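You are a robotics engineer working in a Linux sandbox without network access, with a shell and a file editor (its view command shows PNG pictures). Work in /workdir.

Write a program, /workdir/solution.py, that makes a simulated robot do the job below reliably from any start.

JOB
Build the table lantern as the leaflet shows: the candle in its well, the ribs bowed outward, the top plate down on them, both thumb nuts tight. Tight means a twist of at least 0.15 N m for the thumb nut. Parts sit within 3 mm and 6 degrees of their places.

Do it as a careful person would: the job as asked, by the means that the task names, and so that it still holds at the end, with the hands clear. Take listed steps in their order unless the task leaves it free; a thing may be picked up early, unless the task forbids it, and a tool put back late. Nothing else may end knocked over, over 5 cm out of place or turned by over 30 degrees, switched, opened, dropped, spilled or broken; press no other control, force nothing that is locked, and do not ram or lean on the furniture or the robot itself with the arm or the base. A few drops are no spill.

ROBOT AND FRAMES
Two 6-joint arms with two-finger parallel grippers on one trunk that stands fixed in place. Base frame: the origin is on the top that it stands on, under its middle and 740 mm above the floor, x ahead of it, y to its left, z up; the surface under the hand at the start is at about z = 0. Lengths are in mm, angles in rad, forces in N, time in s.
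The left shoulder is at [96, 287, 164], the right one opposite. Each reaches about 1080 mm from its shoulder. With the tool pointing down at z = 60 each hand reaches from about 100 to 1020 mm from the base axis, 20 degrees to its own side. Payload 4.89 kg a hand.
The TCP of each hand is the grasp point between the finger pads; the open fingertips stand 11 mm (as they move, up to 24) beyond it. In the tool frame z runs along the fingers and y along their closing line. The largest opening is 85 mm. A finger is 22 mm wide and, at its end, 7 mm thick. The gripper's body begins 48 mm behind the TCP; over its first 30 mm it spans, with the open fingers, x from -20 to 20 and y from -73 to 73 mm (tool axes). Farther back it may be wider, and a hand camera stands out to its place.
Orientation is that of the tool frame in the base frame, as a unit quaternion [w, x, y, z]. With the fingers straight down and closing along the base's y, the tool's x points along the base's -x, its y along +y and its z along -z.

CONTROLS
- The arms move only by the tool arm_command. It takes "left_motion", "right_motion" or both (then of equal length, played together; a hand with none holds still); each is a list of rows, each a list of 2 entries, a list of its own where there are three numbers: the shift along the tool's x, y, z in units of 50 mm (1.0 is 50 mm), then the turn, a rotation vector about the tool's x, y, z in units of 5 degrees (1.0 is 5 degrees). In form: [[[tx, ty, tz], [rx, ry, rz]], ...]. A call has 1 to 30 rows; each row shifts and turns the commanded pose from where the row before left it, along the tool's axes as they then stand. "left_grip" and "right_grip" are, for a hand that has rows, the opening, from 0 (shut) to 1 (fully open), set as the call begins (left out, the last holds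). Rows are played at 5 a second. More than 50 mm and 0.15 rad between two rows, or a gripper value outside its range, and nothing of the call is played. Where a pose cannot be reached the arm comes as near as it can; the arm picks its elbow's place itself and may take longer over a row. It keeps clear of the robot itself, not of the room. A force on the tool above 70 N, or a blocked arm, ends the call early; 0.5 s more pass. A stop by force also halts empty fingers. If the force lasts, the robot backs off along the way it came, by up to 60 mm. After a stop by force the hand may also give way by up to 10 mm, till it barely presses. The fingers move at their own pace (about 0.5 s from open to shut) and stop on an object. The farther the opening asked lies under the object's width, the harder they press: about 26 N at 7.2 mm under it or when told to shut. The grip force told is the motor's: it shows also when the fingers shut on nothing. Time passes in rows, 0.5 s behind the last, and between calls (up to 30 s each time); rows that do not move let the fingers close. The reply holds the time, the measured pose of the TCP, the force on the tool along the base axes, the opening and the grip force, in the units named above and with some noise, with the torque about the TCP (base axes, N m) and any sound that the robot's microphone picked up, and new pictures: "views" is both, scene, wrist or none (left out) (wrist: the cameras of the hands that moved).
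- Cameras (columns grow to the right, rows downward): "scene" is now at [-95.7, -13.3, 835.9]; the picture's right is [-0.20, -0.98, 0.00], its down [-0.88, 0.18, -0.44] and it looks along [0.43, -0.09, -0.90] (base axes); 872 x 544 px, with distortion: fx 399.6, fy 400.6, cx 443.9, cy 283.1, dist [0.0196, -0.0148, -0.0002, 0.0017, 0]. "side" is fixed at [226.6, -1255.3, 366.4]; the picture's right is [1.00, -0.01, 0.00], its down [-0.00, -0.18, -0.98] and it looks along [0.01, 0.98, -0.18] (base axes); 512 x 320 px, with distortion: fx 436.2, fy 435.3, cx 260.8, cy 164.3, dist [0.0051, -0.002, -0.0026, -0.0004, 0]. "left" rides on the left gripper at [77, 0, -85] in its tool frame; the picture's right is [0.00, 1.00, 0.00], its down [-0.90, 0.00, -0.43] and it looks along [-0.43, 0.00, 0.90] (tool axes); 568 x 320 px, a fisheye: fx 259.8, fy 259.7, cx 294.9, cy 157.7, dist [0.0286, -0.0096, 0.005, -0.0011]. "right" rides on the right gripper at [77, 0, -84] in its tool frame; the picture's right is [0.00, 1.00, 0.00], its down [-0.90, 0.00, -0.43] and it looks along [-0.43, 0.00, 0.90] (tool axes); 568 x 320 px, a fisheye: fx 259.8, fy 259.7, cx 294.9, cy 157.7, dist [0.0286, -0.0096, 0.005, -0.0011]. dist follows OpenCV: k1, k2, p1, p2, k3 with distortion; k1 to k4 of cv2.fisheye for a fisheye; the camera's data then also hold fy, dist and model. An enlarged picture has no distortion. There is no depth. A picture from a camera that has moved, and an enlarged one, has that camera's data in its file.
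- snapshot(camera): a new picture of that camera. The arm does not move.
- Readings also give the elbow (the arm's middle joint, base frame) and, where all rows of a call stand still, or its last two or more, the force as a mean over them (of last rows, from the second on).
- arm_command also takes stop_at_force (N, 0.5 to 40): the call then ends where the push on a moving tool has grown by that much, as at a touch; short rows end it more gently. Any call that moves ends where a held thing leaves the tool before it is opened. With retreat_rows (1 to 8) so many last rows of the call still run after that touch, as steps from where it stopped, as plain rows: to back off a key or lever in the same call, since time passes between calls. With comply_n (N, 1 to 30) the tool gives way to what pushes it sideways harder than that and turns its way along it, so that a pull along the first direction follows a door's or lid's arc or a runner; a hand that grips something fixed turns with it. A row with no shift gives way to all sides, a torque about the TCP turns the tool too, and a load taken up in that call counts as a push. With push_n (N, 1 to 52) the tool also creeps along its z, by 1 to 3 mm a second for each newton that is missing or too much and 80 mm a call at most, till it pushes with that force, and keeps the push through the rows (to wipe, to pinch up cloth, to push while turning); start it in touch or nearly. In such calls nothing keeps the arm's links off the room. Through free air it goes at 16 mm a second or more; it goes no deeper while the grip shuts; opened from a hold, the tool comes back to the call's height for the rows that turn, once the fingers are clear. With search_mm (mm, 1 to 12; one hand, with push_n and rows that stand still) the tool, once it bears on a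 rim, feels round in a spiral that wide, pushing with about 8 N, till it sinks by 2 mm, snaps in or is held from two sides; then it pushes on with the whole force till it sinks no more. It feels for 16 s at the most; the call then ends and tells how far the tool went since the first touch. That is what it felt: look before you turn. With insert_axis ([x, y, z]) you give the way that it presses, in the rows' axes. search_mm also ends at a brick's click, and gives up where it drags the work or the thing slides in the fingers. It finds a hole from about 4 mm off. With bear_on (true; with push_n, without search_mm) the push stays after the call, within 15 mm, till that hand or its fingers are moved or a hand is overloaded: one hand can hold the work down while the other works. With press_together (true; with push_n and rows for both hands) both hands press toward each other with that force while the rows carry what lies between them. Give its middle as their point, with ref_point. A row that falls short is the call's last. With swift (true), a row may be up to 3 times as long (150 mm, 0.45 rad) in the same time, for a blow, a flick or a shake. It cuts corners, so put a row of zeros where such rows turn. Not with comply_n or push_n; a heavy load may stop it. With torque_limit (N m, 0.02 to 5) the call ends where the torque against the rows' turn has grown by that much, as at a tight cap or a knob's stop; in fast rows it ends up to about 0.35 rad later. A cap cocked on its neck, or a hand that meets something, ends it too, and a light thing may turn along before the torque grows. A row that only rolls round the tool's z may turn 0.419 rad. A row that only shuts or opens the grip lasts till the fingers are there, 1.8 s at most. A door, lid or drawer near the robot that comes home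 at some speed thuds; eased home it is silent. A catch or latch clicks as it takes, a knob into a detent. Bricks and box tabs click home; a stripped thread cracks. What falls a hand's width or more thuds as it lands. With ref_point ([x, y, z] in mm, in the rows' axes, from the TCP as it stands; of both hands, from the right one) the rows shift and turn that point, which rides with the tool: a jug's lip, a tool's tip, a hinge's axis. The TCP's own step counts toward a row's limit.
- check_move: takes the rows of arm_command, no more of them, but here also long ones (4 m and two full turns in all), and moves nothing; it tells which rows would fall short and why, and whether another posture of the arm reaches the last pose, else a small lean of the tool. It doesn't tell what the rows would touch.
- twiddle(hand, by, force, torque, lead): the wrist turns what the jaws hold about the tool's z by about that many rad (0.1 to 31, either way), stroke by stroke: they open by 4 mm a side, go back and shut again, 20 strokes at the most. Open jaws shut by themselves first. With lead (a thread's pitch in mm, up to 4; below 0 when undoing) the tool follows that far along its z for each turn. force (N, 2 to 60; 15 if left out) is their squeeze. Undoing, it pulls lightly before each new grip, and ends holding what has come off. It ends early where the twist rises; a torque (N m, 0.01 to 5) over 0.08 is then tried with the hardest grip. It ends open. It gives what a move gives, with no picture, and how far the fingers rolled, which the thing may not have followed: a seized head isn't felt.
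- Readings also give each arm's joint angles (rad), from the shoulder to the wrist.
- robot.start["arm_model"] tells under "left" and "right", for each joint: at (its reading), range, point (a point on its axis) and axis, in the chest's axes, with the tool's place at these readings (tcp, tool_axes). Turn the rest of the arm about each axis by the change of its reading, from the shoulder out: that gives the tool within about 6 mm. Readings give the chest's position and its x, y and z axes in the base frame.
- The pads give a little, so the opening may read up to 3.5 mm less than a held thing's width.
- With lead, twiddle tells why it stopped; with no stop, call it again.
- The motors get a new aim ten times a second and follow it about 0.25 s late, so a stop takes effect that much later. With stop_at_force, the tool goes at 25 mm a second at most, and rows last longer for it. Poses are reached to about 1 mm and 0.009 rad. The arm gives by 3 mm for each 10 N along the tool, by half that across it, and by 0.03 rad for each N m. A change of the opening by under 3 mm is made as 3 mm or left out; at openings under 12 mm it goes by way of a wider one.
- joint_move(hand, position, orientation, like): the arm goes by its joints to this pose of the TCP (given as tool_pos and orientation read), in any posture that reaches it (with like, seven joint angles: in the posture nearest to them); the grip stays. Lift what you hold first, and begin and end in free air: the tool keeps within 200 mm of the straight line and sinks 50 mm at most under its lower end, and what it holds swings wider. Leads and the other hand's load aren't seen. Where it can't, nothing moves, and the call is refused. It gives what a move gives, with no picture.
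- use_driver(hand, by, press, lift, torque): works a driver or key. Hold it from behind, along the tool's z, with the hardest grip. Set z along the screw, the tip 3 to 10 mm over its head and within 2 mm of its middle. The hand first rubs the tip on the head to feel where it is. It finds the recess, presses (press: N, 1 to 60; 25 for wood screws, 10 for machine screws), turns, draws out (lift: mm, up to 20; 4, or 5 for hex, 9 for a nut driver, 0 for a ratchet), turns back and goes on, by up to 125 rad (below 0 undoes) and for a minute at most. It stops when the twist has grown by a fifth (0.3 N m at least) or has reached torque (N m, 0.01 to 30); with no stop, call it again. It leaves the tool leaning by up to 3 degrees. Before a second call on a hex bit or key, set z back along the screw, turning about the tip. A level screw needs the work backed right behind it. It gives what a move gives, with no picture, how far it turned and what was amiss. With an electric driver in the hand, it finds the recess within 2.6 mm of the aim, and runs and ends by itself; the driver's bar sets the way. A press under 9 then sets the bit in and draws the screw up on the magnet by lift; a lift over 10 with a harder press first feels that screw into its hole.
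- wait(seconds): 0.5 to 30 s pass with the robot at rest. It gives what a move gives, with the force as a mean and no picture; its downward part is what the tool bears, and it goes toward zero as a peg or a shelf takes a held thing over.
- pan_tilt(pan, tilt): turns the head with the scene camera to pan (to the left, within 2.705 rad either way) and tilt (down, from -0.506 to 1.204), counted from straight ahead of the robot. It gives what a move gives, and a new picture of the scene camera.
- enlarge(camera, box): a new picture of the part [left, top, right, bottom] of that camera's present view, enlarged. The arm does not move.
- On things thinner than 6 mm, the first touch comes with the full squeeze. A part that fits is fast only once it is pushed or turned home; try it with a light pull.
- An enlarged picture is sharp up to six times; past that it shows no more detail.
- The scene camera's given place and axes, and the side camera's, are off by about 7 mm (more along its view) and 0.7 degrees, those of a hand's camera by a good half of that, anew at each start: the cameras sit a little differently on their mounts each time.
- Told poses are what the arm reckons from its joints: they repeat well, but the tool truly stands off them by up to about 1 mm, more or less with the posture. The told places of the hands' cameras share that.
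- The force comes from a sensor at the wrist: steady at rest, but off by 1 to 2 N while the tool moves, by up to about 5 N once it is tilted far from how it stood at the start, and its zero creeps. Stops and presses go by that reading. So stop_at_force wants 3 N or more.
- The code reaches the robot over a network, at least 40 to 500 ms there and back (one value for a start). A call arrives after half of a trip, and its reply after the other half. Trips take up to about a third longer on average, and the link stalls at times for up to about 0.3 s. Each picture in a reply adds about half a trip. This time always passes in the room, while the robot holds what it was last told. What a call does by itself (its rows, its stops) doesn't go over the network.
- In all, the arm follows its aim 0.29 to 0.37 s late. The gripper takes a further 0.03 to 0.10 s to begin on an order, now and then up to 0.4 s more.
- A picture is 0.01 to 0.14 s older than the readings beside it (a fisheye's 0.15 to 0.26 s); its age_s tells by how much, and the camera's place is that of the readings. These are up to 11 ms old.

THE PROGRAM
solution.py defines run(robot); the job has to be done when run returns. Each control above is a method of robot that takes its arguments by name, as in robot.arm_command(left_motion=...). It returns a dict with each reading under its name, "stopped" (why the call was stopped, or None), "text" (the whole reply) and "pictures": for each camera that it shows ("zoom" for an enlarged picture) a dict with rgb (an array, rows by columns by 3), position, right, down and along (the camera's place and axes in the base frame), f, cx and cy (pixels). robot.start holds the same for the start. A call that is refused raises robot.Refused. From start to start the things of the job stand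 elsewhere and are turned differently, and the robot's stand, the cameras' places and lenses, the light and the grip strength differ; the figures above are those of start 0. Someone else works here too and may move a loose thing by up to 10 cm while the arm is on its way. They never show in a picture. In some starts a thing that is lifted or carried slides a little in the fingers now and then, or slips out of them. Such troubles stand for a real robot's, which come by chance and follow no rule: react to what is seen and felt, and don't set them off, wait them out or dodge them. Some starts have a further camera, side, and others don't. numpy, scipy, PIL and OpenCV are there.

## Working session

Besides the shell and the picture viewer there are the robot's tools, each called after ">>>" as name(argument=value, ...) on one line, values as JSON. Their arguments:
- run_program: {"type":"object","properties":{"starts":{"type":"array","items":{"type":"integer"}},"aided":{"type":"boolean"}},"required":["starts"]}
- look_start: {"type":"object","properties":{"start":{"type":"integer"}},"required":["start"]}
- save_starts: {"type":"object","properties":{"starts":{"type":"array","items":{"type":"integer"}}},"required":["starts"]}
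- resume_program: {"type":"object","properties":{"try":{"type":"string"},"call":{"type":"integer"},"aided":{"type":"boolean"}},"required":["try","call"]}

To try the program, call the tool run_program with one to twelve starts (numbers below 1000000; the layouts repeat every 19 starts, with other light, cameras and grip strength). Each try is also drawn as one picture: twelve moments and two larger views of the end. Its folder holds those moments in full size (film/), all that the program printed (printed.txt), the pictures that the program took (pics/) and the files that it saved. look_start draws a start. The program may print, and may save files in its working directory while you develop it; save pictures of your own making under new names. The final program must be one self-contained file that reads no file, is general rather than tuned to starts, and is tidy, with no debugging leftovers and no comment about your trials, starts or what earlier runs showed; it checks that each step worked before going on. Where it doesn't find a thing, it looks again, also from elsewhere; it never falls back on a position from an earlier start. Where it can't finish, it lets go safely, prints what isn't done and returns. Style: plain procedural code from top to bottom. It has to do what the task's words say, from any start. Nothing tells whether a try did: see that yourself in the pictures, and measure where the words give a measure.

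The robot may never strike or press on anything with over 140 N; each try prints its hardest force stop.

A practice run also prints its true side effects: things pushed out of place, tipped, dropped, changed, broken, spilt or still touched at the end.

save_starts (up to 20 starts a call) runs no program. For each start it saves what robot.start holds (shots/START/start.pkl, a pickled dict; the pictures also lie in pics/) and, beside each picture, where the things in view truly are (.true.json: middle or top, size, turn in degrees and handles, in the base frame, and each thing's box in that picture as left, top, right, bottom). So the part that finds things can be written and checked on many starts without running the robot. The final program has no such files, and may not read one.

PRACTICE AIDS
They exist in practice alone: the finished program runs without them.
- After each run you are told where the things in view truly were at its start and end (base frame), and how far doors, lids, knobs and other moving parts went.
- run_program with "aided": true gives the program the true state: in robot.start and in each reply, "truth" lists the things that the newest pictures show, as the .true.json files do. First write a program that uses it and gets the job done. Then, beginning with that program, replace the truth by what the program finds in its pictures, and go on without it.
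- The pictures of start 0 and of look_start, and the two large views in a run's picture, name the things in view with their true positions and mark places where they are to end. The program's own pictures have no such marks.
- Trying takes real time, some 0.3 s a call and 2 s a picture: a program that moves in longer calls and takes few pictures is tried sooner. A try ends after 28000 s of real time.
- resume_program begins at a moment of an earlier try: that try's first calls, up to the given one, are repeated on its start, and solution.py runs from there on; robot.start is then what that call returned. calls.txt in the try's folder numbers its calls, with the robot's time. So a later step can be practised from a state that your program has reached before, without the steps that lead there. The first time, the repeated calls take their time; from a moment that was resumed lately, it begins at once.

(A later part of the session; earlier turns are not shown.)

```bash
cd /workdir; cat src/p2_parts.py src/p3_see.py
```

```text
# ---------------------------------------------------------------- the parts, each in its own frame

ROD_RADIUS, ROD_TOP, SLOT_RADIUS, BASE_TOP, WELL_FLOOR = 53.0, 156.0, 48.0, 18.0, 6.0
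RIB_HEIGHT, TENON, PLATE_TOP, PITCH = 120.0, 11.5, 144.0, 0.8


def polygon(radius, corners, z=0.0):
    angles = np.arange(corners) * 2 * np.pi / corners
    return np.c_[radius * np.cos(angles), radius * np.sin(angles), np.full(corners, z)]


def rib_line(across, heights):
    """Points of a rib's middle plane: across runs from -1 (hollow edge) to 1 (bowed edge); its foot is at z = 0."""
    bow = np.sin(np.pi * heights / RIB_HEIGHT)
    return np.c_[16 * bow + across * (14 - 3.5 * bow), 0 * heights, heights]


def rim(corners, size, step=7):
    """Balls of this size round a polygon."""
    return np.vstack([beads(a, b, size, step)[1:] for a, b in zip(corners, np.roll(corners, 1, 0))])


def slab(radius, z, size, step=14, hole=0):
    """A hexagonal plate as balls of this size."""
    return np.vstack([rim(polygon(r, 6, z), size, step) for r in np.arange(radius - size * 0.8, hole, -step)])


def with_radius(points, radius):
    return np.c_[points, np.full(len(points), radius)]


def edge(a, b, face, behind, colour, step):
    """Rows of: a point on the edge, its direction, the normal of the face on its left, that of the face
    which has to be turned away for the edge to show, and the mix of colours in which the left side is brighter."""
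    count = int(np.ceil(np.linalg.norm(b - a) / step))
    return [np.r_[a + (b - a) * (k + 0.5) / count, unit(b - a), face, behind, colour] for k in range(count)]


def outline(corners, face, colour, step):
    """The edges of a flat face, from its corners (anticlockwise; clockwise for a hole)."""
    return [row for a, b in zip(corners, np.roll(corners, -1, 0)) for row in edge(a, b, face, np.zeros(3), colour, step)]


def silhouette(rings, colour, step):
    """The edges that may bound a solid, from its cross-sections (anticlockwise, bottom to top)."""
    rings = np.array([0 * rings[0] + rings[0].mean(0), *rings, 0 * rings[-1] + rings[-1].mean(0)])
    quads = np.stack([rings[:-1], np.roll(rings[:-1], -1, 1), np.roll(rings[1:], -1, 1), rings[1:]])
    faces = unit(np.cross(quads[2] - quads[0], quads[3] - quads[1]))
    beside = [np.roll(faces, 1, 0), np.roll(faces, -1, 1), np.roll(faces, -1, 0), np.roll(faces, 1, 1)]
    return [row for side, k, j in np.ndindex(quads.shape[:3]) if faces[k, j] @ beside[side][k, j] < 0.9999
            for row in edge(quads[side, k, j], quads[(side + 1) % 4, k, j], faces[k, j], beside[side][k, j], colour, step)]


def rectangle(length, width, z):
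    return np.array([[-1, -1, 0], [1, -1, 0], [1, 1, 0], [-1, 1, 0]]) * [length / 2, width / 2, 0] + [0, 0, z]


def slot(index):
    """The pose, in the base's frame, of the rib that stands in this slot."""
    return turn(z=np.pi / 6 + index * np.pi / 3) @ shift(SLOT_RADIUS, 0, BASE_TOP)


def plate_edges(radius, z, hole, slot_length, slot_width):
    rows = outline(polygon(radius, 6, z), UP, WOOD, 4) + outline(polygon(hole, 6, z)[::-1], UP, WOOD, 5)
    for index in range(6):
        rows += outline(apply(slot(index), rectangle(slot_length, slot_width, z - BASE_TOP))[::-1], UP, WOOD, 4)
    return rows


def rib_edges():
    heights = np.linspace(0, RIB_HEIGHT, 25)
    hollow, bowed, half = rib_line(-1, heights), rib_line(1, heights), np.array([0, 3, 0])
    rows = silhouette(np.stack([hollow - half, bowed - half, bowed + half, hollow + half], 1), DARK, 3)
    rows += 4 * [row for row in rows if abs(row[4]) > 0.9 and abs(row[2] - RIB_HEIGHT / 2) > 59]   # its ends count more
    for side in (-1, 1):
        corners = np.vstack([bowed, hollow[::-1]]) + side * half
        rows += outline(corners[::-side], [0, side, 0], TEAL, 5)
        for centre in rib_line(0, RIB_HEIGHT * np.linspace(0.26, 0.74, 5)):
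            rows += outline(polygon(2.5, 8)[::side, [0, 2, 1]] + centre + side * half, [0, side, 0], TEAL, 5)
        bevel = np.array([[-5.5, 3, 122.5], [-3.75, 1.55, 125.5], [3.75, 1.55, 125.5], [5.5, 3, 122.5]]) * [side, side, 1]
        for a, b, step in zip(bevel, bevel[1:], (0.35, 1.5, 0.35)):
            rows += edge(a, b, [0, 0.9 * side, 0.44], np.zeros(3), -DARK, step)
    return rows


WOOD, TEAL, BRASS, FLAME, DARK, ANY = np.array([[0.7, 0.3, -0.6], [-1, 0.5, 0.5], [0.3, 0, -0.9], [0.5, 0, -0.8],
                                                [-0.5, -0.4, -0.4], [0, 0, 0]])
EDGES = {
    'base': np.array(plate_edges(82, BASE_TOP, 23.2, 16.4, 6.3)),
    'top': np.array(plate_edges(76, 6, 26.06, 11.9, 6.8)
                    + [row for x in (-ROD_RADIUS, ROD_RADIUS) for row in outline(polygon(2.85, 12, 6)[::-1] + [x, 0, 0], UP, WOOD, 3)]),
    'rods': np.array([row for x in (-ROD_RADIUS, ROD_RADIUS)
                      for row in silhouette([polygon(2.5, 12, z) + [x, 0, 0] for z in (30, ROD_TOP - 3)], ANY, 5)]),
    'rib': np.array(rib_edges()),
    'candle': np.array(silhouette([polygon(radius, 48, z) for radius, z in ((19, 0), (19, 47.8), (17.8, 49.3))], ANY, 3)
                       + outline(polygon(15, 36, 49.3)[::-1], UP, ANY, 3)
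                       + silhouette([polygon(radius, 24, z) for radius, z in ((1.6, 45.8), (4.65, 53.3), (3.4, 60.6), (0.75, 68.5))], FLAME, 1.5)),
    'nut': np.array(silhouette([polygon(13, 12, 6), polygon(13, 12, 15)], BRASS, 1.5)
                    + outline(polygon(2.8, 24, 15)[::-1], UP, -DARK, 1) + outline(polygon(2.8, 24, 0), -UP, -DARK, 1)
                    + outline(polygon(7, 24, 0)[::-1], -UP, ANY, 2)),
    'foot': np.array(silhouette([rectangle(16, 6, 2 - TENON), rectangle(16, 6, -2)], ANY, 1)),
}
BALLS = {
    'base': np.vstack([slab(80, 9, 9), rim(polygon(79, 6, BASE_TOP - 2.5), 2.5)]
                      + [beads([x, 0, 20], [x, 0, ROD_TOP - 2], 2.5, 4) for x in (-ROD_RADIUS, ROD_RADIUS)]),
    'top': np.vstack([slab(76, 3, 3)] + [beads([0, -33, z], [0, 33, z], 3, 6) for z in (12, 24, 36, 45)]),
    'rib': np.vstack([with_radius(rib_line(across, np.linspace(2, RIB_HEIGHT - 2, 22)), 3) for across in (-0.78, 0, 0.78)]
                     + [beads([-5, 0, 3 - TENON], [5, 0, 3 - TENON], 3, 5), beads([-3, 0, RIB_HEIGHT + 2], [3, 0, RIB_HEIGHT + 2], 3, 5)]),
    'candle': np.vstack([with_radius(polygon(13, 10, z), 6) for z in (6, 18, 31, 43)] + [beads([0, 0, 53], [0, 0, 64], 3.5, 5)]),
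    'nut': np.vstack([with_radius(polygon(8, 10, 10), 5), [[0, 0, 6, 6]]]),
    'rack': np.vstack([beads([-26, y, -9], [26, y, -9], 9, 13) for y in (-11, 0, 11)] + [rim(rectangle(65, 35, -2.5), 2.5)]),
}
SCREENS = dict(BALLS, top=np.vstack([BALLS['top'], slab(76, 3, 4.5, 7, 26)]))
MIDDLE = {kind: (balls[:, :3].min(0) + balls[:, :3].max(0)) / 2 for kind, balls in BALLS.items()}
SIZE = {kind: (np.linalg.norm(balls[:, :3] - MIDDLE[kind], axis=1) + balls[:, 3]).max() for kind, balls in BALLS.items()}
PARTS = {'base': 1, 'top': 1, 'rib': 6, 'candle': 1, 'nut': 2}
ALL_ROUND = np.radians(np.arange(0, 360, 30))
SEATS = {   # in the base's frame
    'candle': [shift(z=WELL_FLOOR) @ turn(z=yaw) for yaw in np.radians(np.arange(0, 360, 15))],
    'rib': [slot(index) for index in range(6)],
    'top': [shift(z=BASE_TOP + RIB_HEIGHT) @ turn(z=yaw) for yaw in (0, np.pi)],
    'nut': [shift(x, 0, PLATE_TOP) @ turn(z=yaw) for x in (-ROD_RADIUS, ROD_RADIUS) for yaw in ALL_ROUND],
}


def grip_width(kind, grasp):
    """How wide a part is between the fingers; a rib may also be held by its edges."""
    return 22 if kind == 'rib' and abs(grasp[0, 1]) > 0.7 else {'rib': 6, 'top': 6, 'candle': 38, 'nut': 25}[kind]


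def standing(pose):
    return pose[2, 2] > np.cos(0.12)


def level(pose):
    return shift(*pose[:3, 3]) @ turn(z=yaw_of(pose))


def nearest_turn(pose, kind, like):
    """The same placing of a symmetrical part, with its frame turned as near as can be to that of another pose."""
    step = 2 * np.pi / {'rib': 1, 'top': 2, 'base': 2, 'nut': 12, 'candle': 360}[kind]
    return pose @ turn(z=step * np.round(yaw_of(inverse(pose) @ like) / step))


def loose(kind):
    return [name for name, thing in things.items() if thing['kind'] == kind and 'seat' not in thing]


def vacant(kind, seats=None):
    taken = [thing['seat'] for thing in things.values() if thing['kind'] == kind and 'seat' in thing]
    return [seat for seat in seats or SEATS[kind] if all(apart(seat, other)[0] > 20 for other in taken)]


# ---------------------------------------------------------------- pictures

def camera_pose(picture):
    pose = shift(*picture['position'])
    pose[:3, :3] = Rotation.from_matrix(np.c_[picture['right'], picture['down'], picture['along']]).as_matrix()
    return pose


def present_view(hand):
    """The hand camera as it stands now, without a picture."""
    tool = tool_pose(hand)
    bodies = [arm_balls(side, joints_now(side)) for side in HANDS]
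    bodies = np.vstack(bodies + [room['fixed']['mast']])
    bodies = bodies[np.linalg.norm(bodies[:, :3] - (tool @ arms[hand]['mount'])[:3, 3], axis=1) > bodies[:, 3] + 150]
    return dict(arms[hand]['lens'], hand=hand, tool=tool, width=arms[hand]['width'], bodies=bodies)


def as_view(picture, hand):
    """A hand camera's picture. Its axes tell the tool's orientation more finely than the readings do."""
    view = dict(present_view(hand), model=None, fy=picture['f'])
    view.update(picture)
    view['tool'][:3, :3] = camera_pose(picture)[:3, :3] @ arms[hand]['told mount'][:3, :3].T
    return view


def snapshot(robot, hand):
    return as_view(robot.snapshot(camera=hand)['pictures'][hand], hand)


def close_up(robot, hand, points):
    """An enlarged picture of these points, or None if they are out of sight."""
    view = present_view(hand)
    pixels = project(view, points)
    pixels = pixels[in_picture(view, pixels)]
    if len(pixels) < len(points) / 4:
        return None
    middle = (pixels.min(0) + pixels.max(0)) / 2
    half = max(np.ptp(pixels, axis=0).max() / 2 + 14, 40)
    box = np.clip([middle - half, middle + half], 0, view['rgb'].shape[1::-1]).astype(int)
    return as_view(robot.enlarge(camera=hand, box=box.ravel().tolist())['pictures']['zoom'], hand)


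def eye_of(view):
    return view['tool'] @ arms[view['hand']]['mount']


def project(view, points, eye=None):
    """Pixel positions of points; far outside the picture for those behind the camera."""
    local = apply(inverse(eye_of(view) if eye is None else eye), points)
    flat = local[..., :2] / np.maximum(local[..., 2:], 1e-3)
    if view.get('model') == 'fisheye':
        radius = np.linalg.norm(flat, axis=-1, keepdims=True) + 1e-9
        angle = np.arctan(radius)
        flat = flat / radius * angle * np.polyval([*view['dist'][::-1], 1], angle**2)
        flat[angle[..., 0] > 1.03] = 1e3
    return flat * [view['f'], view.get('fy', view['f'])] + [view['cx'], view['cy']]


def in_picture(view, pixels, margin=2):
    return ((pixels > margin) & (pixels < np.array(view['rgb'].shape[1::-1]) - 1 - margin)).all(-1)


def hidden(view, points, balls, margin, own_boxes=14):
    """Which points lie behind the balls, or behind the first so many of the hand's own boxes."""
    eye = eye_of(view)[:3, 3]
    length = np.linalg.norm(points - eye, axis=1)
    along = unit(points - eye) @ (balls[:, :3] - eye).T
    miss = ((balls[:, :3] - eye)**2).sum(1) - along**2
    covered = ((miss < (balls[:, 3] + margin)**2) & (along > 0) & (along < length[:, None] - balls[:, 3])).any(1)
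    local = inverse(view['tool'])
    origin = apply(local, eye)
    way = apply(local, points) - origin + 1e-9
    boxes = hand_boxes(view['width'])[:own_boxes] + [[-margin] * 3, [margin] * 3]
    crossings = (boxes[:, :, None] - origin) / way
    enter, leave = crossings.min(1).max(2), crossings.max(1).min(2)
    return covered | ((enter < leave) & (enter < 1) & (leave > 0)).any(0)


def sample(image, pixels):
    pixels = np.clip(pixels, -10, 3000).astype(np.float32)
    return cv2.remap(image, pixels[..., 0], pixels[..., 1], cv2.INTER_LINEAR, borderMode=cv2.BORDER_REPLICATE)


def table_colour(view):
    """The colour that the bare table has in this picture: of the large surfaces it is the least warm."""
    grid = ground((40, 560, -560, 560), 10, 0).reshape(-1, 3)
    pixels = project(view, grid)
    colours = sample(view['rgb'], pixels[None])[0].astype(np.float32)
    colours = colours[in_picture(view, pixels) & (colours.min(1) > 60) & (np.ptp(colours, axis=1) < 0.3 * colours.max(1))]
    if len(colours) < 20:
        return np.full(3, 140, np.float32)
    order = np.argsort(colours[:, 0] / colours[:, 2])
    return np.median(colours[order[len(order) // 8:len(order) * 5 // 8]], axis=0)


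def ramp(values, low, high):
    return np.clip((values - low) / (high - low), 0, 1)


def colour_class(view, name):
    """How well each pixel fits the colour of this name, from 0 to 1."""
    if 'tones' not in view:
        rgb = cv2.GaussianBlur(view['rgb'].astype(np.float32), (0, 0), 0.6) / table_colour(view)
        red, green, blue = rgb.transpose(2, 0, 1)
        view['tones'] = (rgb.max(2), (red - blue) / (red + blue + 0.05), (green - red) / (green + red + 0.05))
    light, warm, teal = view['tones']
    return {
        'table': lambda: cv2.erode(ramp(abs(warm), 0.07, 0.04) * ramp(light, 0.3, 0.4) * ramp(light, 1.35, 1.2)
                                   * ramp(cv2.morphologyEx(light, cv2.MORPH_GRADIENT, np.ones((3, 3))), 0.14, 0.08), np.ones((5, 5))),
        'wood': lambda: ramp(warm, 0.12, 0.2) * ramp(light, 0.6, 0.85),
        'brass': lambda: np.maximum(ramp(warm, 0.3, 0.45) * ramp(light, 0.2, 0.35),   # or its glare, when seen square on
                                    ramp(np.maximum(light, view['rgb'][..., 1] / 150), 1.5, 1.65) * ramp(teal, -0.05, -0.03)),
        'wax': lambda: ramp(warm, 0.05, 0.09) * ramp(warm, 0.32, 0.24) * ramp(light, 0.6, 0.9),
        'teal': lambda: ramp(teal, 0.08, 0.2),
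        'rib': lambda: np.maximum(ramp(teal, 0.08, 0.2), ramp(light, 0.55, 0.38)),
    }[name]()


def in_sight(view, points):
    return in_picture(view, project(view, points)) & ~hidden(view, points, view['bodies'], 2)


def share_of(views, name, points):
    """How much of a colour the views show at these points; 1 if none of them is in sight."""
    values = np.concatenate([sample(colour_class(view, name), project(view, points[None]))[0, in_sight(view, points)] for view in views])
    return values.mean() if len(values) else 1.0


def ground(area, cell, z):
    """A level grid over area = (x low, x high, y low, y high); rows run along x."""
    x, y = np.meshgrid(np.arange(area[0], area[1], cell), np.arange(area[2], area[3], cell), indexing='ij')
    return np.dstack([x, y, np.full(x.shape, z)]).astype(float)


def clear_of(view, balls):
    """A picture that is 0 where the balls show, and 1 elsewhere."""
    mask = np.ones(view['rgb'].shape[:2], np.float32)
    radii = 1.1 * view['f'] * balls[:, 3] / np.linalg.norm(balls[:, :3] - eye_of(view)[:3, 3], axis=1)
    for (column, row), radius in zip(project(view, balls[:, :3]).clip(-9999, 9999), radii):
< truncated lines 293-307 >
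...n(view, coarse[shown], view['bodies'], 3)
            steep = np.maximum(unit(eye_of(view)[:3, 3] - coarse)[..., 2], 0)
            fine = sample(np.dstack([pixels, shown, steep**3]).astype(np.float32), index)
            layers.append(sample(image, fine[..., :2]))
            layers[-1][..., 1] *= (fine[..., 2] > 0.9) * fine[..., 3]
        yield np.moveaxis(layers, -1, 0)


def consensus(views, name, area, cell, levels, balls=NO_BALLS, doubt=0.0):
    """From -1 (all views say no) over 0 (unseen) to 1 (all views say yes). The doubt counts as a view that says no."""
    votes, total = -doubt, doubt + 0.01
    for values, weights in from_above(views, name, area, cell, levels, balls):
        votes, total = votes + (2 * values - 1) * weights, total + weights
    return votes / total


# ---------------------------------------------------------------- measuring a part by its edges

def nudge(six):
    return shift(*six[:3]) @ turn(*six[3:])


def find_edges(view, eye, edges, pose, balls, reach):
    """Searches across the edges that should show. Returns their points (in the part's frame), the pixels where
    they were found, the direction across each, pixels per mm there, and whether the find is a clear one."""
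    towards = unit(apply(inverse(pose), eye[:3, 3]) - edges[:, :3])
    edges = edges[((edges[:, 6:9] * towards).sum(1) > 0.03) & ((edges[:, 9:12] * towards).sum(1) <= 0.03)]
    points = apply(pose, edges[:, :3])
    shown = in_picture(view, project(view, points, eye), 4) & ~hidden(view, points, balls, 0.7, own_boxes=8)
    edges, points = edges[shown], points[shown]
    if len(edges) == 0:
        return None
    pixels = project(view, points, eye)
    along = unit(project(view, points + 0.1 * edges[:, 3:6] @ pose[:3, :3].T, eye) - pixels)
    outward = along[:, ::-1] * [-1, 1]
    scale = view['f'] / np.linalg.norm(points - eye[:3, 3], axis=1)
    span = max(2.5, reach * np.median(scale))
    steps = np.arange(-span - 0.5, span + 1, 0.5)
    line = pixels[:, None] + steps[:, None] * outward[:, None]
    image = cv2.GaussianBlur(view['rgb'].astype(np.float32), (0, 0), 0.7 + 0.15 * np.median(scale))
    fall = -2 * np.gradient(np.mean([sample(image, line + k * along[:, None]) for k in (-2, 0, 2)], axis=0), axis=1)
    colour = edges[:, None, 12:]
    strength = np.where(colour.any(2), (fall * colour).sum(2), 0.6 * np.linalg.norm(fall, axis=2))
    peaks = (strength[:, 1:-1] >= strength[:, :-2]) & (strength[:, 1:-1] > strength[:, 2:])
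    best = (peaks * np.sqrt(strength[:, 1:-1].clip(0)) * np.exp(-0.5 * (steps[1:-1] / span)**2)).argmax(1)
    before, at, after = (strength[np.arange(len(edges)), best + k] for k in range(3))
    offset = steps[best + 1] + 0.25 * np.clip((after - before) / (2 * at - before - after + 1e-6), -1, 1)
    clear = peaks[np.arange(len(edges)), best] & (at > 1.5)
    return edges[:, :3], pixels + offset[:, None] * outward, outward, scale, clear


def fit_edges(views, kind, guess, slack, reach, balls=NO_BALLS, pivot=np.eye(4), mount_slack=None):
    """The pose near the guess at which the part's edges lie on those in the pictures, the share of its edges that do,
    and how far the camera's mount is off. The slacks say how far each may shift and turn, the part about the pivot."""
    slack = np.r_[slack, np.zeros(6) if mount_slack is None else mount_slack]
    free = np.flatnonzero(slack)
    change = np.zeros(12)

    def moved(change):
        return guess @ pivot @ nudge(change[:6]) @ inverse(pivot)

    def misses(change):
        pose, mount = moved(change), nudge(change[6:])
        return np.concatenate([((project(view, apply(pose, points), eye_of(view) @ mount) - pixels) * outward).sum(1) / scale
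                               for view, (points, pixels, outward, scale, _) in finds])

    for window in (reach, reach, reach * 0.6, reach * 0.35, 0.9, 0.6):
        own = placed(moved(change), BALLS.get(kind, balls[:0])) - [0, 0, 0, 1.2]
        finds = [(view, find_edges(view, eye_of(view) @ nudge(change[6:]), EDGES[kind], moved(change), np.vstack([balls, own]), window))
                 for view in views]
        finds = [(view, found) for view, found in finds if found is not None]
        if not finds:
            return guess, 0.0, np.eye(4)
        clear = np.concatenate([found[4] for _, found in finds])
        miss = misses(change)
        slopes = np.array([(misses(change + 1e-3 * slack[k] * np.eye(12)[k]) - miss) * 1e3 for k in free]).T
        step = np.zeros(len(free))
        for tolerance in window * np.array([1, 0.6, 0.4, 0.3, 0.2, 0.2]):
            weights = clear / (1 + ((miss + slopes @ step) / tolerance)**2)**2 / (0.3 + 0.2 * window)**2
            weighted = slopes.T * weights
            step = -np.linalg.solve(weighted @ slopes + np.eye(len(free)), weighted @ miss + change[free] / slack[free])
        change[free] += step * slack[free]
    scales = np.concatenate([found[3] for _, found in finds])
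    share = (clear & (abs(misses(change)) < np.maximum(0.3, 0.6 / scales))).sum() / max(len(clear), 40)
    return moved(change), share, nudge(change[6:])


# ---------------------------------------------------------------- finding parts on the table

TABLE = (-40, 800, -660, 800)


def patch(inside, size, cell=2.0):
    """The points of a square of this half size for which inside(x, y) holds."""
    points = ground((-size, size + 1, -size, size + 1), cell, 0).reshape(-1, 3)
    return points[inside(points[:, 0], points[:, 1])]


def hexagon_radius(x, y):
    return np.max([abs(x * np.cos(a) + y * np.sin(a)) for a in np.radians([30, 90, 150])], axis=0) / np.cos(np.pi / 6)


def ring(low, high, radius=np.hypot):
    return patch(lambda x, y: (radius(x, y) >= low) & (radius(x, y) <= high), high)


def rib_slice(z, low, high):
    (hollow, _, _), (bowed, _, _) = rib_line(np.array([-1, 1]), np.array([z, z]))
    return patch(lambda x, y: (np.maximum(abs(y), 2 + np.maximum(hollow - x, x - bowed)) >= low)
                 & (np.maximum(abs(y), 2 + np.maximum(hollow - x, x - bowed)) <= high), 50, 1.0)


# Per kind: the turns to try, and terms of colour class, level, points and weight.
PATTERNS = {
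    'base': (np.radians(np.arange(0, 60, 5)), [('wood', 18, ring(60, 80, hexagon_radius), 0.4), ('wood', 18, ring(0, 40), 0.2),
                                               ('wood', 18, ring(84, 96, hexagon_radius), -0.4)]),
    'top': (np.radians(np.arange(0, 60, 5)), [('wood', 6, ring(56, 74, hexagon_radius), 0.4), ('wood', 6, ring(0, 18), -0.2),
                                              ('wood', 6, ring(78, 90, hexagon_radius), -0.4)]),
    'nut': ([0], [('brass', 12, ring(4, 11), 0.5), ('brass', 12, ring(19, 26), -0.3), ('brass', 12, ring(15, 19), -0.2)]),
    'candle': ([0], [('wax', 47, ring(8, 18), 0.4), ('wax', 47, ring(24, 40), -0.45), ('wood', 55, ring(0, 3), 0.15)]),
    'rib': (np.radians(np.arange(0, 360, 10)),
            [term for z in (60, 90, 116) for term in (('rib', z, rib_slice(z, 0, 2), 0.13), ('rib', z, rib_slice(z, 8, 16), -0.13),
                                                       ('teal', z, rib_slice(z, 0, 2), 0.05))]),
}


def best_matches(maps, terms, yaws, area, cell, count, spacing):
    """The best places and turns for a pattern, as (score, pose), at least spacing apart."""
    scores = []
    for yaw in yaws:
        score = 0
        for name, z, points, weight in terms:
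            cells = np.round(apply(turn(z=yaw), points)[:, :2] / cell).astype(int)
            size = abs(cells).max()
            kernel = np.zeros((2 * size + 1, 2 * size + 1), np.float32)
            np.add.at(kernel, tuple((cells + size).T), weight / len(cells))
            score = score + cv2.filter2D(maps[name, z], -1, kernel, borderType=cv2.BORDER_CONSTANT)
        scores.append(score)
    best, turns = np.max(scores, axis=0), np.argmax(scores, axis=0)
    grid = ground(area, cell, 0)
    matches = []
    for _ in range(count):
        where = np.unravel_index(best.argmax(), best.shape)
        matches.append((best[where], shift(*grid[where]) @ turn(z=yaws[turns[where]])))
        best[np.linalg.norm(grid - grid[where], axis=2) < spacing] = -1
    return matches


def table_round(point=(0, 0), reach=2000):
    """The area of the table within this reach of a point."""
    return (max(point[0] - reach, TABLE[0]), min(point[0] + reach, room['walls'][0]),
            max(point[1] - reach, TABLE[2]), min(point[1] + reach, room['walls'][1]))


def spot(views, kind, count, height):
    """Where parts of this kind most likely stand, at this height: (score, pose), the best first."""
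    yaws, terms = PATTERNS[kind]
    maps = {(name, z): consensus(views, name, table_round(), 2.5, [height + z])[0] for name, z, _, _ in terms}
    matches = best_matches(maps, terms, yaws, table_round(), 2.5, count, 80 if kind in ('base', 'top') else 28)
    return [(score, above(pose, height)) for score, pose in matches]


def map_room(views):
    """Takes the walls to stand where the table is last seen, and finds the leaflets that lean in front of them."""
    room['fixed'] = {key: balls for key, balls in room['fixed'].items() if not key.startswith('leaflet')}
    maps, weights = np.hstack(list(from_above(views, 'table', TABLE, 4, [0])))
    bare = (maps * (weights > 0.05)).max(0).astype(np.float32)
    grid = ground(TABLE, 4, 0)
    for axis in (0, 1):
        lines = np.flatnonzero((bare > 0.5).sum(1 - axis) > 50)
        room['walls'][axis] = max(room['walls'][axis], np.moveaxis(grid, axis, 0)[lines.max(initial=0), 0, axis])
    terms = [('table', 0, patch(lambda x, y: (x > 0) & (x < 90) & (abs(y) < 214), 214, 4), -0.5),
             ('table', 0, patch(lambda x, y: (x < 0) & (x > -25) & (abs(y) < 214), 214, 4), 0.35),
             ('table', 0, patch(lambda x, y: (x > 0) & (x < 30) & (abs(y) > 214), 240, 4), 0.15)]
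    seen = (weights.max(0) > 0.05) & (grid[..., :2] < room['walls'] - 10).all(2)
    matches = best_matches({('table', 0): (2 * bare - 1) * seen}, terms, np.radians(np.arange(-30, 31, 2)), TABLE, 4, 5, 300)
    sheet = np.vstack([beads([18, y, 8], [160, y, 256], 14, 20) for y in np.linspace(-202, 202, 22)])
    sides = [beads([x, y, 8], [160, y, 256], 14, 20) for y in (-202, 202) for x in (80, 140, 200)]
    for index, (score, pose) in enumerate(matches):
        if score > 0.38 and share_of(views, 'table', apply(pose, sheet[:, :3])) < 0.17:
            room['fixed'][f'leaflet {index}'] = placed(pose, np.vstack([sheet, *sides]))
    return matches


# ---------------------------------------------------------------- finding a part however it lies

def rib_points(across, aside):
    return np.vstack([rib_line(side * across, np.linspace(3 + 4 * side, RIB_HEIGHT - 4 + 3 * side, 14).clip(2)) + [0, side * aside, 0] for side in (-1, 1)])


# Per kind: terms of colour class, points of the part that have it (or points round it that do not), and weight.
TRAITS = {
    'rib': [('rib', rib_points(0.8, 0), 0.65), ('teal', rib_points(0.8, 0), 0.3), ('wood', rectangle(9, 2, 3 - TENON), 0.05),
            ('rib', rib_points(1.35, 0), -0.2), ('rib', rib_points(0, 8), -0.2)],
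    'candle': [('wax', np.vstack([polygon(17, 10, z) for z in (2, 24, 46)]), 0.8), ('wood', polygon(1, 3, 58), 0.2),
               ('wax', np.vstack([polygon(25, 10, z) for z in (10, 40)]), -0.4)],
    'nut': [('brass', np.vstack([polygon(11.5, 8, 7), polygon(11.5, 8, 14), polygon(6, 4, 1)]), 1.0), ('brass', polygon(17, 12, 10), -0.5)],
    'top': [('wood', rim(polygon(72, 6, 3), 0, 20)[:, :3], 0.85), ('rib', beads([0, -26, 44], [0, 26, 44], 0, 9)[:, :3], 0.15),
            ('wood', rim(polygon(82, 6, 3), 0, 20)[:, :3], -0.4)],
}


def sift(views, name, area, cell, height):
    """Climbs from many random poses to those at which a part best matches the colours in the pictures, lies low
    and keeps out of other things. Returns the scores and the poses, the best first."""
    kind, levels = things[name]['kind'], np.arange(0, height, 2 * cell)
    grid = np.array([ground(area, cell, z) for z in levels])
    balls = np.vstack([screens(name)] + [rack for key, rack in room['fixed'].items() if key.startswith('rack')])
    distance, nearest = cKDTree(balls[:, :3]).query(grid, distance_upper_bound=10)
    taken = distance < np.append(balls[:, 3], 0)[nearest]
    fields = {colour: np.where(taken, -1, consensus(views, colour, area, cell, levels, screens(name, 'base', 'top'), 0.35))
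              for colour in {colour for colour, _, _ in TRAITS[kind]}}
    body, count = placed(shift(*-MIDDLE[kind]), BALLS[kind][::3]), 2400

    def rate(places, turns):
        """Lifts the poses out of the table, and scores them."""
        lowest = (places[:, 2:] + turns[:, 2] @ body[:, :3].T - body[:, 3]).min(1)
        places[:, 2] -= np.minimum(lowest, 0)
        scores = -np.maximum(lowest, 0)**0.5 / 60
        for colour, points, weight in TRAITS[kind]:
            cells = ((points - MIDDLE[kind]) @ turns.transpose(0, 2, 1) + places[:, None] - grid[0, 0, 0]) / [cell, cell, 2 * cell]
            scores += weight * ndimage.map_coordinates(fields[colour], cells.T[[2, 0, 1]], order=1, cval=-1).mean(0)
        return scores

    odds = np.exp(sum(8 * max(weight, 0) * fields[colour] for colour, _, weight in TRAITS[kind]) - grid[..., 2] / 80).ravel()
    places = grid.reshape(-1, 3)[dice.choice(len(odds), count, p=odds / odds.sum())]
    turns = Rotation.from_quat(dice.normal(size=(count, 4))).as_matrix()
    for _ in range(7):
        scores = rate(places, turns)
        for step in np.geomspace(1, 0.02, 40):
            steps = step * dice.random((count, 1)) * dice.normal(size=(count, 6))
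            tried = places + steps[:, :3] * SIZE[kind] / 2, turns @ Rotation.from_rotvec(steps[:, 3:]).as_matrix()
            new = rate(*tried)
            better = new > scores
            places[better], turns[better], scores[better] = tried[0][better], tried[1][better], new[better]
        order = np.argsort(-scores)
        scores, places, turns = scores[order], places[order], turns[order]
        # The worse half starts again from the best poses, spun about their axis and perhaps turned end for end.
        half, parents = count // 2, dice.choice(distinct(places, SIZE[kind] / 8, 20), count // 2)
        spins = Rotation.from_euler('ZX', np.c_[dice.uniform(0, 7, half), np.pi * dice.integers(2, size=half)])
        places[half:], turns[half:] = places[parents], turns[parents] @ spins.as_matrix()
    poses = np.tile(np.eye(4), (half, 1, 1))
    poses[:, :3, :3], poses[:, :3, 3] = turns[:half], places[:half] - turns[:half] @ MIDDLE[kind]
    return scores[:half], poses


def distinct(features, spacing, count):
    """Indices of the first so many rows that lie at least spacing apart."""
    chosen, left = [], np.arange(len(features))
    while len(chosen) < count and len(left):
        chosen.append(left[0])
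        left = left[np.linalg.norm(features[left] - features[left[0]], axis=1) > spacing]
    return chosen
```

```bash
cd /workdir; sed -n 136,156p src/p3_see.py; cat src/p4_look.py
```

```text
    """A picture that is 0 where the balls show, and 1 elsewhere."""
    mask = np.ones(view['rgb'].shape[:2], np.float32)
    radii = 1.1 * view['f'] * balls[:, 3] / np.linalg.norm(balls[:, :3] - eye_of(view)[:3, 3], axis=1)
    for (column, row), radius in zip(project(view, balls[:, :3]).clip(-9999, 9999), radii):
        cv2.circle(mask, (round(column), round(row)), round(radius + 1), 0, -1)
    return mask


def from_above(views, name, area, cell, levels, balls=NO_BALLS):
    """Each view's colour class laid on the levels, and the weight that it deserves there: none on leaflets and balls."""
    balls = np.vstack([balls] + [sheet + [0, 0, 0, 8] for key, sheet in room['fixed'].items() if key.startswith('leaflet')])
    index = ((ground(area, cell, 0)[..., 1::-1] - [area[2], area[0]]) / 12).astype(np.float32)
    for view in views:
        image, layers = np.dstack([colour_class(view, name), clear_of(view, balls)]), []
        for z in levels:
            coarse = ground(np.add(area, [0, 12, 0, 12]), 12, z)
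            pixels = project(view, coarse)
            shown = in_picture(view, pixels)
            shown[shown] = ~hidden(view, coarse[shown], view['bodies'], 3)
            steep = np.maximum(unit(eye_of(view)[:3, 3] - coarse)[..., 2], 0)
            fine = sample(np.dstack([pixels, shown, steep**3]).astype(np.float32), index)
# ---------------------------------------------------------------- looking round

LIKELY = {'base': 0.65, 'top': 0.9, 'rib': 0.72, 'candle': 0.85, 'nut': 0.9}    # pattern score plus edge share of a find
SURE = {'base': 0.45, 'top': 0.45, 'rib': 0.4, 'candle': 0.4, 'nut': 0.45}      # share of edges that confirms it
LOOKOUTS = [(300, 300), (300, -300), (130, 230), (480, 330), (300, 480), (170, 0), (450, -330), (420, 0), (150, -250)]


def get_ready(robot):
    """Learns the arms and cameras from the first readings, and lifts both hands."""
    note(robot.start)
    for hand in HANDS:
        picture = robot.start['pictures'][hand]
        mount = inverse(tool_pose(hand)) @ camera_pose(picture)
        arms[hand] = arm_shape(robot.start, hand)
        arms[hand].update({'aim': tool_pose(hand), 'width': 85.0, 'load': None, 'mishaps': 0, 'lens': picture,
                           'mount': mount, 'told mount': mount})
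    balls = np.vstack([arm_balls(hand, joints_now(hand)) for hand in HANDS])
    room['walls'] = np.maximum((balls[:, :2] + balls[:, 3:]).max(0) - 10, [570, 530])
    room['floor'] = 200.0
    room['fixed'] = {'mast': np.vstack([beads([-10, 0, 0], [-10, 0, 50], 72, 30), beads([-20, 0, 70], [-110, 0, 840], 45, 30)])}
    for hand in HANDS:
        aim = arms[hand]['aim']
        slide(robot, hand, shift(z=max(380 - aim[2, 3], 0)) @ aim, **{hand + '_grip': 1.0})


def viewpoint(point, height, yaw):
    """The tool's pose, fingers down at this height, from which its camera sees the point well clear of the fingers."""
    ahead = 0.38 * (height + 85 - point[2]) - 77
    return shift(point[0], point[1], height) @ turn(z=yaw) @ shift(-ahead) @ DOWN


def look_over(robot, point, height, yaws=ALL_ROUND):
    """Takes a hand, an empty one if it can, to where it sees the point from above. Returns that hand, or None."""
    poses = np.array([viewpoint(point, height + more, yaw) for more in (0, 70) for yaw in yaws])
    options = []
    for hand in HANDS:
        spare = rooms_at(hand, poses, arms[hand]['width'], load=load_balls(hand))
        merits = np.minimum(spare, 30) / 10 - effort(hand, poses) - poses[:, 2, 3] / 30 - 20 * bool(arms[hand]['load'])
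        options += [(merits[index], hand, poses[index]) for index in np.flatnonzero(spare > 5)]
    for _, hand, pose in sorted(options, key=lambda option: -option[0])[:5]:
        routes = plan(hand, pose)
        if routes:
            drive(robot, routes)
            return hand
    return None


def first_looks(robot):
    """Pictures ahead and back from where the hands stand, to find the walls and the leaflets."""
    views = [snapshot(robot, hand) for hand in HANDS]
    map_room(views)
    for hand in HANDS:
        for roll in (2.7, -2.7, 2.0, -2.0, 1.4, -1.4):
            routes = plan(hand, posture(hand, [*joints_now(hand)[:5], roll])[0][0], alone=True)
            if routes:
                drive(robot, routes)
                views.append(snapshot(robot, hand))
                break
    map_room(views)
    return views


def confirm(views, kind, pose):
    """Fits a standing part to the pictures that show it best. Returns its pose and the share of edges that fit."""
    points = apply(pose, BALLS[kind][::3, :3])
    ways = np.array([eye_of(view)[:3, 3] - pose[:3, 3] for view in views])
    glare = (kind == 'nut') & (unit(ways)[:, 2] > 0.95)
    merits = np.array([in_sight(view, points).mean() for view in views]) / np.linalg.norm(ways, axis=1) / (1 + 3 * glare)
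    best = [views[index] for index in np.argsort(-merits)[:4] if merits[index] > 0]
    pivot, fits = shift(12 * (kind == 'rib')), []
    for yaw in (0, 0.25, -0.25) if kind == 'rib' else (0,):
        guess = pose @ pivot @ turn(z=yaw) @ inverse(pivot)
        fits.append(fit_edges(best, kind, guess, [4, 4, 0, 0, 0, 0.15 * (kind != 'candle')], 4, pivot=pivot)[:2])
        if fits[-1][1] > 0.5:
            break
    pose, share = max(fits, key=lambda fit: fit[1])
    return (with_handle(views, pose) if kind == 'top' else pose), share


def recognise(views, kind, count, height):
    """The poses of up to so many parts of this kind that the pictures show standing, the surest first."""
    finds = []
    for score, pose in spot(views, kind, 2 * count + 1, height):
        pose, share = confirm(views, kind, pose)
        if score + share > LIKELY[kind]:
            finds.append((score + share, pose))
    return [pose for _, pose in sorted(finds, key=lambda find: -find[0])[:count]]


def search(robot, kind, count, views, height=0.0):
    """Poses of so many parts of this kind that stand at this height, from these pictures and as many more, from elsewhere, as it takes."""
    for lookout in [*LOOKOUTS, None]:
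        poses = recognise(views, kind, count, height)
        if len(poses) == count:
            return poses
        hand = lookout and look_over(robot, (*lookout, 0), 330)
        if hand:
            views.append(snapshot(robot, hand))
    raise Trouble(f'cannot find every {kind}')


def points_of(kind, pose):
    return apply(pose, EDGES[kind][:, :3])


def calibrate(robot, hand, views):
    """Finds how the camera truly sits on the hand, and the base's pose, from looks at it from several sides."""
    base = things['base']['pose']
    first = 1 if joints_now(hand)[5] < 0 else -1
    spots = [shift(base[0, 3] + x, base[1, 3] + y, z) @ DOWN
             for z in (260, 310, 360) for x, y in ((0, 0), (60, 0), (0, -60), (0, 60), (100, -80), (100, 80))]
    close = {0: [], 90: []}
    for roll, aside in ((-2.4, 0), (-0.8, 0), (0.8, 0), (2.4, 0), (2.4, 90)):
        poses = [posture(hand, [*joints[:5], first * roll])[0][0] @ shift(y=way * aside)
                 for joints in joints_for(hand, spots) for way in (-1, 1)]
        pose = next((pose for pose in poses if rooms_at(hand, pose, 85)[0] > 5), None)
        if pose is not None:
            go(robot, hand, pose)
            close[aside] += filter(None, [close_up(robot, hand, points_of('base', base))])
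            views.append(snapshot(robot, hand))
    if len(close[0]) < 3:
        raise Trouble(f'the {hand} hand cannot look at the base')
    mount, both = arms[hand]['mount'], close[0] + close[90]
    # The look from aside tells how the camera is turned about the tool's axis; the rest is truer without it.
    for chosen, reach, yaw_slack in ((both, 10, 0.2), (both, 2, 0.2), (close[0], 1.5, 0), (close[0], 1, 0)):
        base, share, error = fit_edges(chosen, 'base', base, [20, 20, 0.3, 0.01, 0.01, yaw_slack], reach,
                                       mount_slack=[4, 4, 4, 0.01, 0.01, 0.01])
        base = above(level(base), -base[2, 3])
        arms[hand]['mount'] = arms[hand]['mount'] @ error
    if share < 0.6:
        arms[hand]['mount'] = mount
        raise Trouble(f'the base does not show clearly to the {hand} hand')
    things['base']['pose'] = with_rods(both, base)


def with_rods(views, base):
    """The base's pose, turned so that its x axis runs through the rods."""
    poses = [base @ turn(z=k * np.pi / 3) for k in range(3)]
    return max(poses, key=lambda pose: fit_edges(views, 'rods', pose, [0.1, 0.1, 0, 0.001, 0.001, 0], 0.6)[1])


def with_handle(views, top):
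    """The top plate's pose, turned so that its y axis runs along the handle."""
    handle = beads([0, -26, 42], [0, 26, 42], 0, 3)[:, :3]
    return max((top @ turn(z=k * np.pi / 3) for k in range(3)), key=lambda pose: share_of(views, 'rib', apply(pose, handle)))


def survey(robot, whim):
    """Finds the room's bounds and every part, and calibrates both hand cameras."""
    things.clear()
    views = first_looks(robot)
    if whim:
        views += look_round(robot, dice.uniform([200, -200, 0], [400, 300, 0]), 330)
    things['base'] = dict(kind='base', pose=search(robot, 'base', 1, views)[0], seat=np.eye(4))
    for hand in HANDS[::-1]:
        calibrate(robot, hand, views)
    map_room(views)
    for kind in ('top', 'rib', 'candle', 'nut'):
        for index, pose in enumerate(search(robot, kind, PARTS[kind], views, BASE_TOP * (kind == 'rib'))):
            things[f'{kind} {index + 1}' if PARTS[kind] > 1 else kind] = dict(kind=kind, pose=pose)
            if kind == 'rib':
                room['fixed'][f'rack {index + 1}'] = placed(pose, BALLS['rack'])
    room['floor'] = 0.0
    return True


# ---------------------------------------------------------------- looking closely

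def screens(*names):
    """The parts, other than these, that may be in the way of a look."""
    return np.vstack([placed(thing['pose'], SCREENS[thing['kind']]) for name, thing in things.items() if name not in names])


def measure(robot, hand, name, slack, reach, pivot=np.eye(4)):
    """Fits a part to a close-up of where it should be. Returns its pose and whether it is surely there."""
    kind, guess = things[name]['kind'], things[name]['pose']
    view = close_up(robot, hand, points_of(kind, guess))
    if view is None:
        return guess, False
    guesses = [guess @ turn(z=k * np.pi / 18) for k in range(3 if kind == 'nut' else 1)]
    pose, share, _ = max((fit_edges([view], kind, pose, slack, reach, screens(name), pivot) for pose in guesses), key=lambda fit: fit[1])
    if share < 0.65:
        again = fit_edges([view], kind, pose, slack, 2 * reach, screens(name), pivot)
        pose, share = again[:2] if again[1] > share + 0.1 else (pose, share)
    return nearest_turn(pose, kind, guess), share > SURE[kind]


def examine(robot, hand, name):
    """Brings the pose of a part up to date, and makes sure that it is still where it was."""
    thing = things[name]
    kind, before = thing['kind'], thing['pose']
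    pivot = inverse(before) @ shift(*apply(before, MIDDLE[kind] * [1, 1, 0]))
    spin = 0 if kind == 'candle' and standing(before) else 0.1
    pose, sure = measure(robot, hand, name, [5, 5, 0.5, 0.003, 0.003, spin], 4, pivot)
    thing['lost'] = not sure
    if sure:
        thing['pose'] = level(pose) if before[2, 2] > 0.9999 else pose
    distance, angle = apart(thing['pose'], before)
    if 'seat' in thing:
        carry_along(name)
    if not sure or distance > 8 or angle > 0.3:
        raise Trouble(f'the {name} is not where it was')


def carry_along(name):
    """Puts all parts of the lantern where they are by the pose of this one."""
    base = things[name]['pose'] @ inverse(things[name]['seat'])
    for thing in things.values():
        if 'seat' in thing:
            thing['pose'] = base @ thing['seat']


def examine_lantern(robot, hand):
    examine(robot, hand, 'top' if 'seat' in things['top'] else 'base')


def holds(hand):
    arm = arms[hand]
    return abs(readings[hand + '_width'] - grip_width(things[arm['load']]['kind'], inverse(arm['hold']))) < 4


def check_load(robot, hand):
    """Makes sure that the hand still holds its part, and measures how the part sits in the fingers,
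    in which it may have slid. Returns the tool's pose as the picture tells it."""
    arm = arms[hand]
    name = arm['load']
    kind = things[name]['kind']
    if not holds(hand):
        raise Trouble(f'the {name} is not in the fingers')
    guess = tool_pose(hand) @ arm['hold']
    view = close_up(robot, hand, np.vstack([points_of(kind, guess), points_of(kind, above(guess, -15))]))
    guess = view['tool'] @ arm['hold']
    pivot = inverse(arm['hold']) @ shift(z=8)

    def fit(pose, slack, reach):
        return fit_edges([view], kind, pose, slack, reach, screens(name), pivot)[:2]

    pose, share = fit(guess, [0.4, 0.4, 0.6, 0.01, 0.006, 0.01], 1.5)
    if share < 0.85:
        loose = [2, 0.5, 2, 0.01, 0.03, 0.01]
        slid = max((fit(above(guess, -drop), loose, 2) for drop in np.arange(-6, 40, 3)), key=lambda found: found[1])
        slid = fit(slid[0], loose, 2)
        if slid[1] > share + 0.05:
            pose, share = slid
    if share < SURE[kind]:
        raise Trouble(f'cannot see how the {name} sits in the fingers')
    arm['hold'] = inverse(view['tool']) @ pose
    things[name]['pose'] = pose
    return view['tool']


# ---------------------------------------------------------------- finding a part again

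def look_round(robot, point, height, size=None):
    """Pictures of a point from three sides; close-ups, if the size of the thing there is given."""
    views = []
    for yaws in np.split(np.roll(ALL_ROUND, dice.integers(12)), 3):
        hand = look_over(robot, point, height, yaws[:3])
        if hand:
            views.append(close_up(robot, hand, point + polygon(size, 8)) if size else snapshot(robot, hand))
    return list(filter(None, views))


def make_out(views, name, rough):
    """The pose of a part that lies anyhow near this rough one, from close-ups, and the share of its edges that fit."""
    kind = things[name]['kind']
    point, pivot, reach = apply(rough, MIDDLE[kind]), shift(*MIDDLE[kind]), SIZE[kind] + 25
    _, poses = sift(views, name, table_round(point, reach), reach / 50, point[2] + reach)
    features = np.c_[(poses @ pivot)[:, :3, 3], 12 * poses[:, :3, 2], 12 * poses[:, :3, 0] * (kind in ('rib', 'top'))]
    guesses = [rough, *poses[distinct(features, 6, 6)]]
    if kind == 'rib':
        guesses += [guess @ shift(z=RIB_HEIGHT) @ turn(x=np.pi) for guess in guesses[:3]]
    elif kind == 'nut':
        guesses += [shift(*features[0, :3]) @ turn(x=flip) @ inverse(pivot) for flip in (0, np.pi)]
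    fits = []
    for pose in guesses:
        for reach in (4, 2):
            pose, share, _ = fit_edges(views, kind, pose, [3, 3, 3, 0.1, 0.1, 0.1], reach, screens(name), pivot)
        foot = fit_edges(views, 'foot', pose, [0.1, 0.1, 0.1, 0, 0, 0], 0.7, screens(name))[1] if kind == 'rib' else 0
        fits.append((share + foot / 4, share, pose))
    _, share, pose = max(fits, key=lambda fit: fit[0])
    return at_rest(kind, pose), share


def at_rest(kind, pose):
    """A measured pose, put right where the part is nearly upright or nearly on the table."""
    tilt, middle = np.cross(pose[:3, 2], UP) * np.sign(pose[2, 2]), apply(pose, MIDDLE[kind])
    if np.linalg.norm(tilt) < (0.25 if kind == 'nut' else 0.05):
        pose = shift(*middle) @ turn(*tilt) @ shift(*-middle) @ pose
    elif kind == 'candle':
        pose = pose @ turn(z=np.arctan2(pose[2, 1], pose[2, 0]))
    lowest = (placed(pose, BALLS[kind]) @ [0, 0, 1, -1]).min()
    return above(pose, -lowest) if lowest < 2 else pose


def find_part(robot, name):
    """The pose of a part that has been dropped or moved. Looks round where it was, and then farther afield."""
    kind, last = things[name]['kind'], things[name]['pose'][:3, 3] * [1, 1, 0]
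    views, tried = look_round(robot, last, 300), []
    lookouts = sorted(LOOKOUTS, key=lambda lookout: np.hypot(*(lookout - last[:2])))
    for reach, more in ((280, []), (400, lookouts[:3]), (2000, lookouts[3:])):
        views += [snapshot(robot, hand) for hand in (look_over(robot, (*lookout, 0), 330) for lookout in more) if hand]
        scores, poses = sift(views, name, table_round(last, reach), 3 if reach < 500 else 4, 190)
        points = (poses @ shift(*MIDDLE[kind]))[scores > max(scores[0] - 0.3, -0.1), :3, 3]
        for index in distinct(points, SIZE[kind] + 15, 3):
            if all(np.linalg.norm(points[index] - other) > 15 for other in tried):
                tried.append(points[index])
                close = look_round(robot, points[index], 220 + points[index, 2] / 2, SIZE[kind] + 12)
                pose, share = make_out(close, name, poses[index]) if len(close) > 1 else (None, 0)
                if share > SURE[kind]:
                    return pose
    raise Trouble(f'cannot find the {name}')


def find_again(robot, name):
    """Finds a part that is not where it was; an installed one stands for the whole lantern."""
    thing = things[name]
    kind, last = thing['kind'], thing['pose']
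    if 'seat' in thing:
        pose = search(robot, kind, 1, look_round(robot, last[:3, 3], 330), last[2, 3])[0]
        if kind == 'base':
            pose = with_rods(look_round(robot, above(pose, 80)[:3, 3], 280, 90), pose)
        thing['pose'] = nearest_turn(pose, kind, last)
        carry_along(name)
    else:
        thing['pose'] = find_part(robot, name)
    thing['lost'] = False
```

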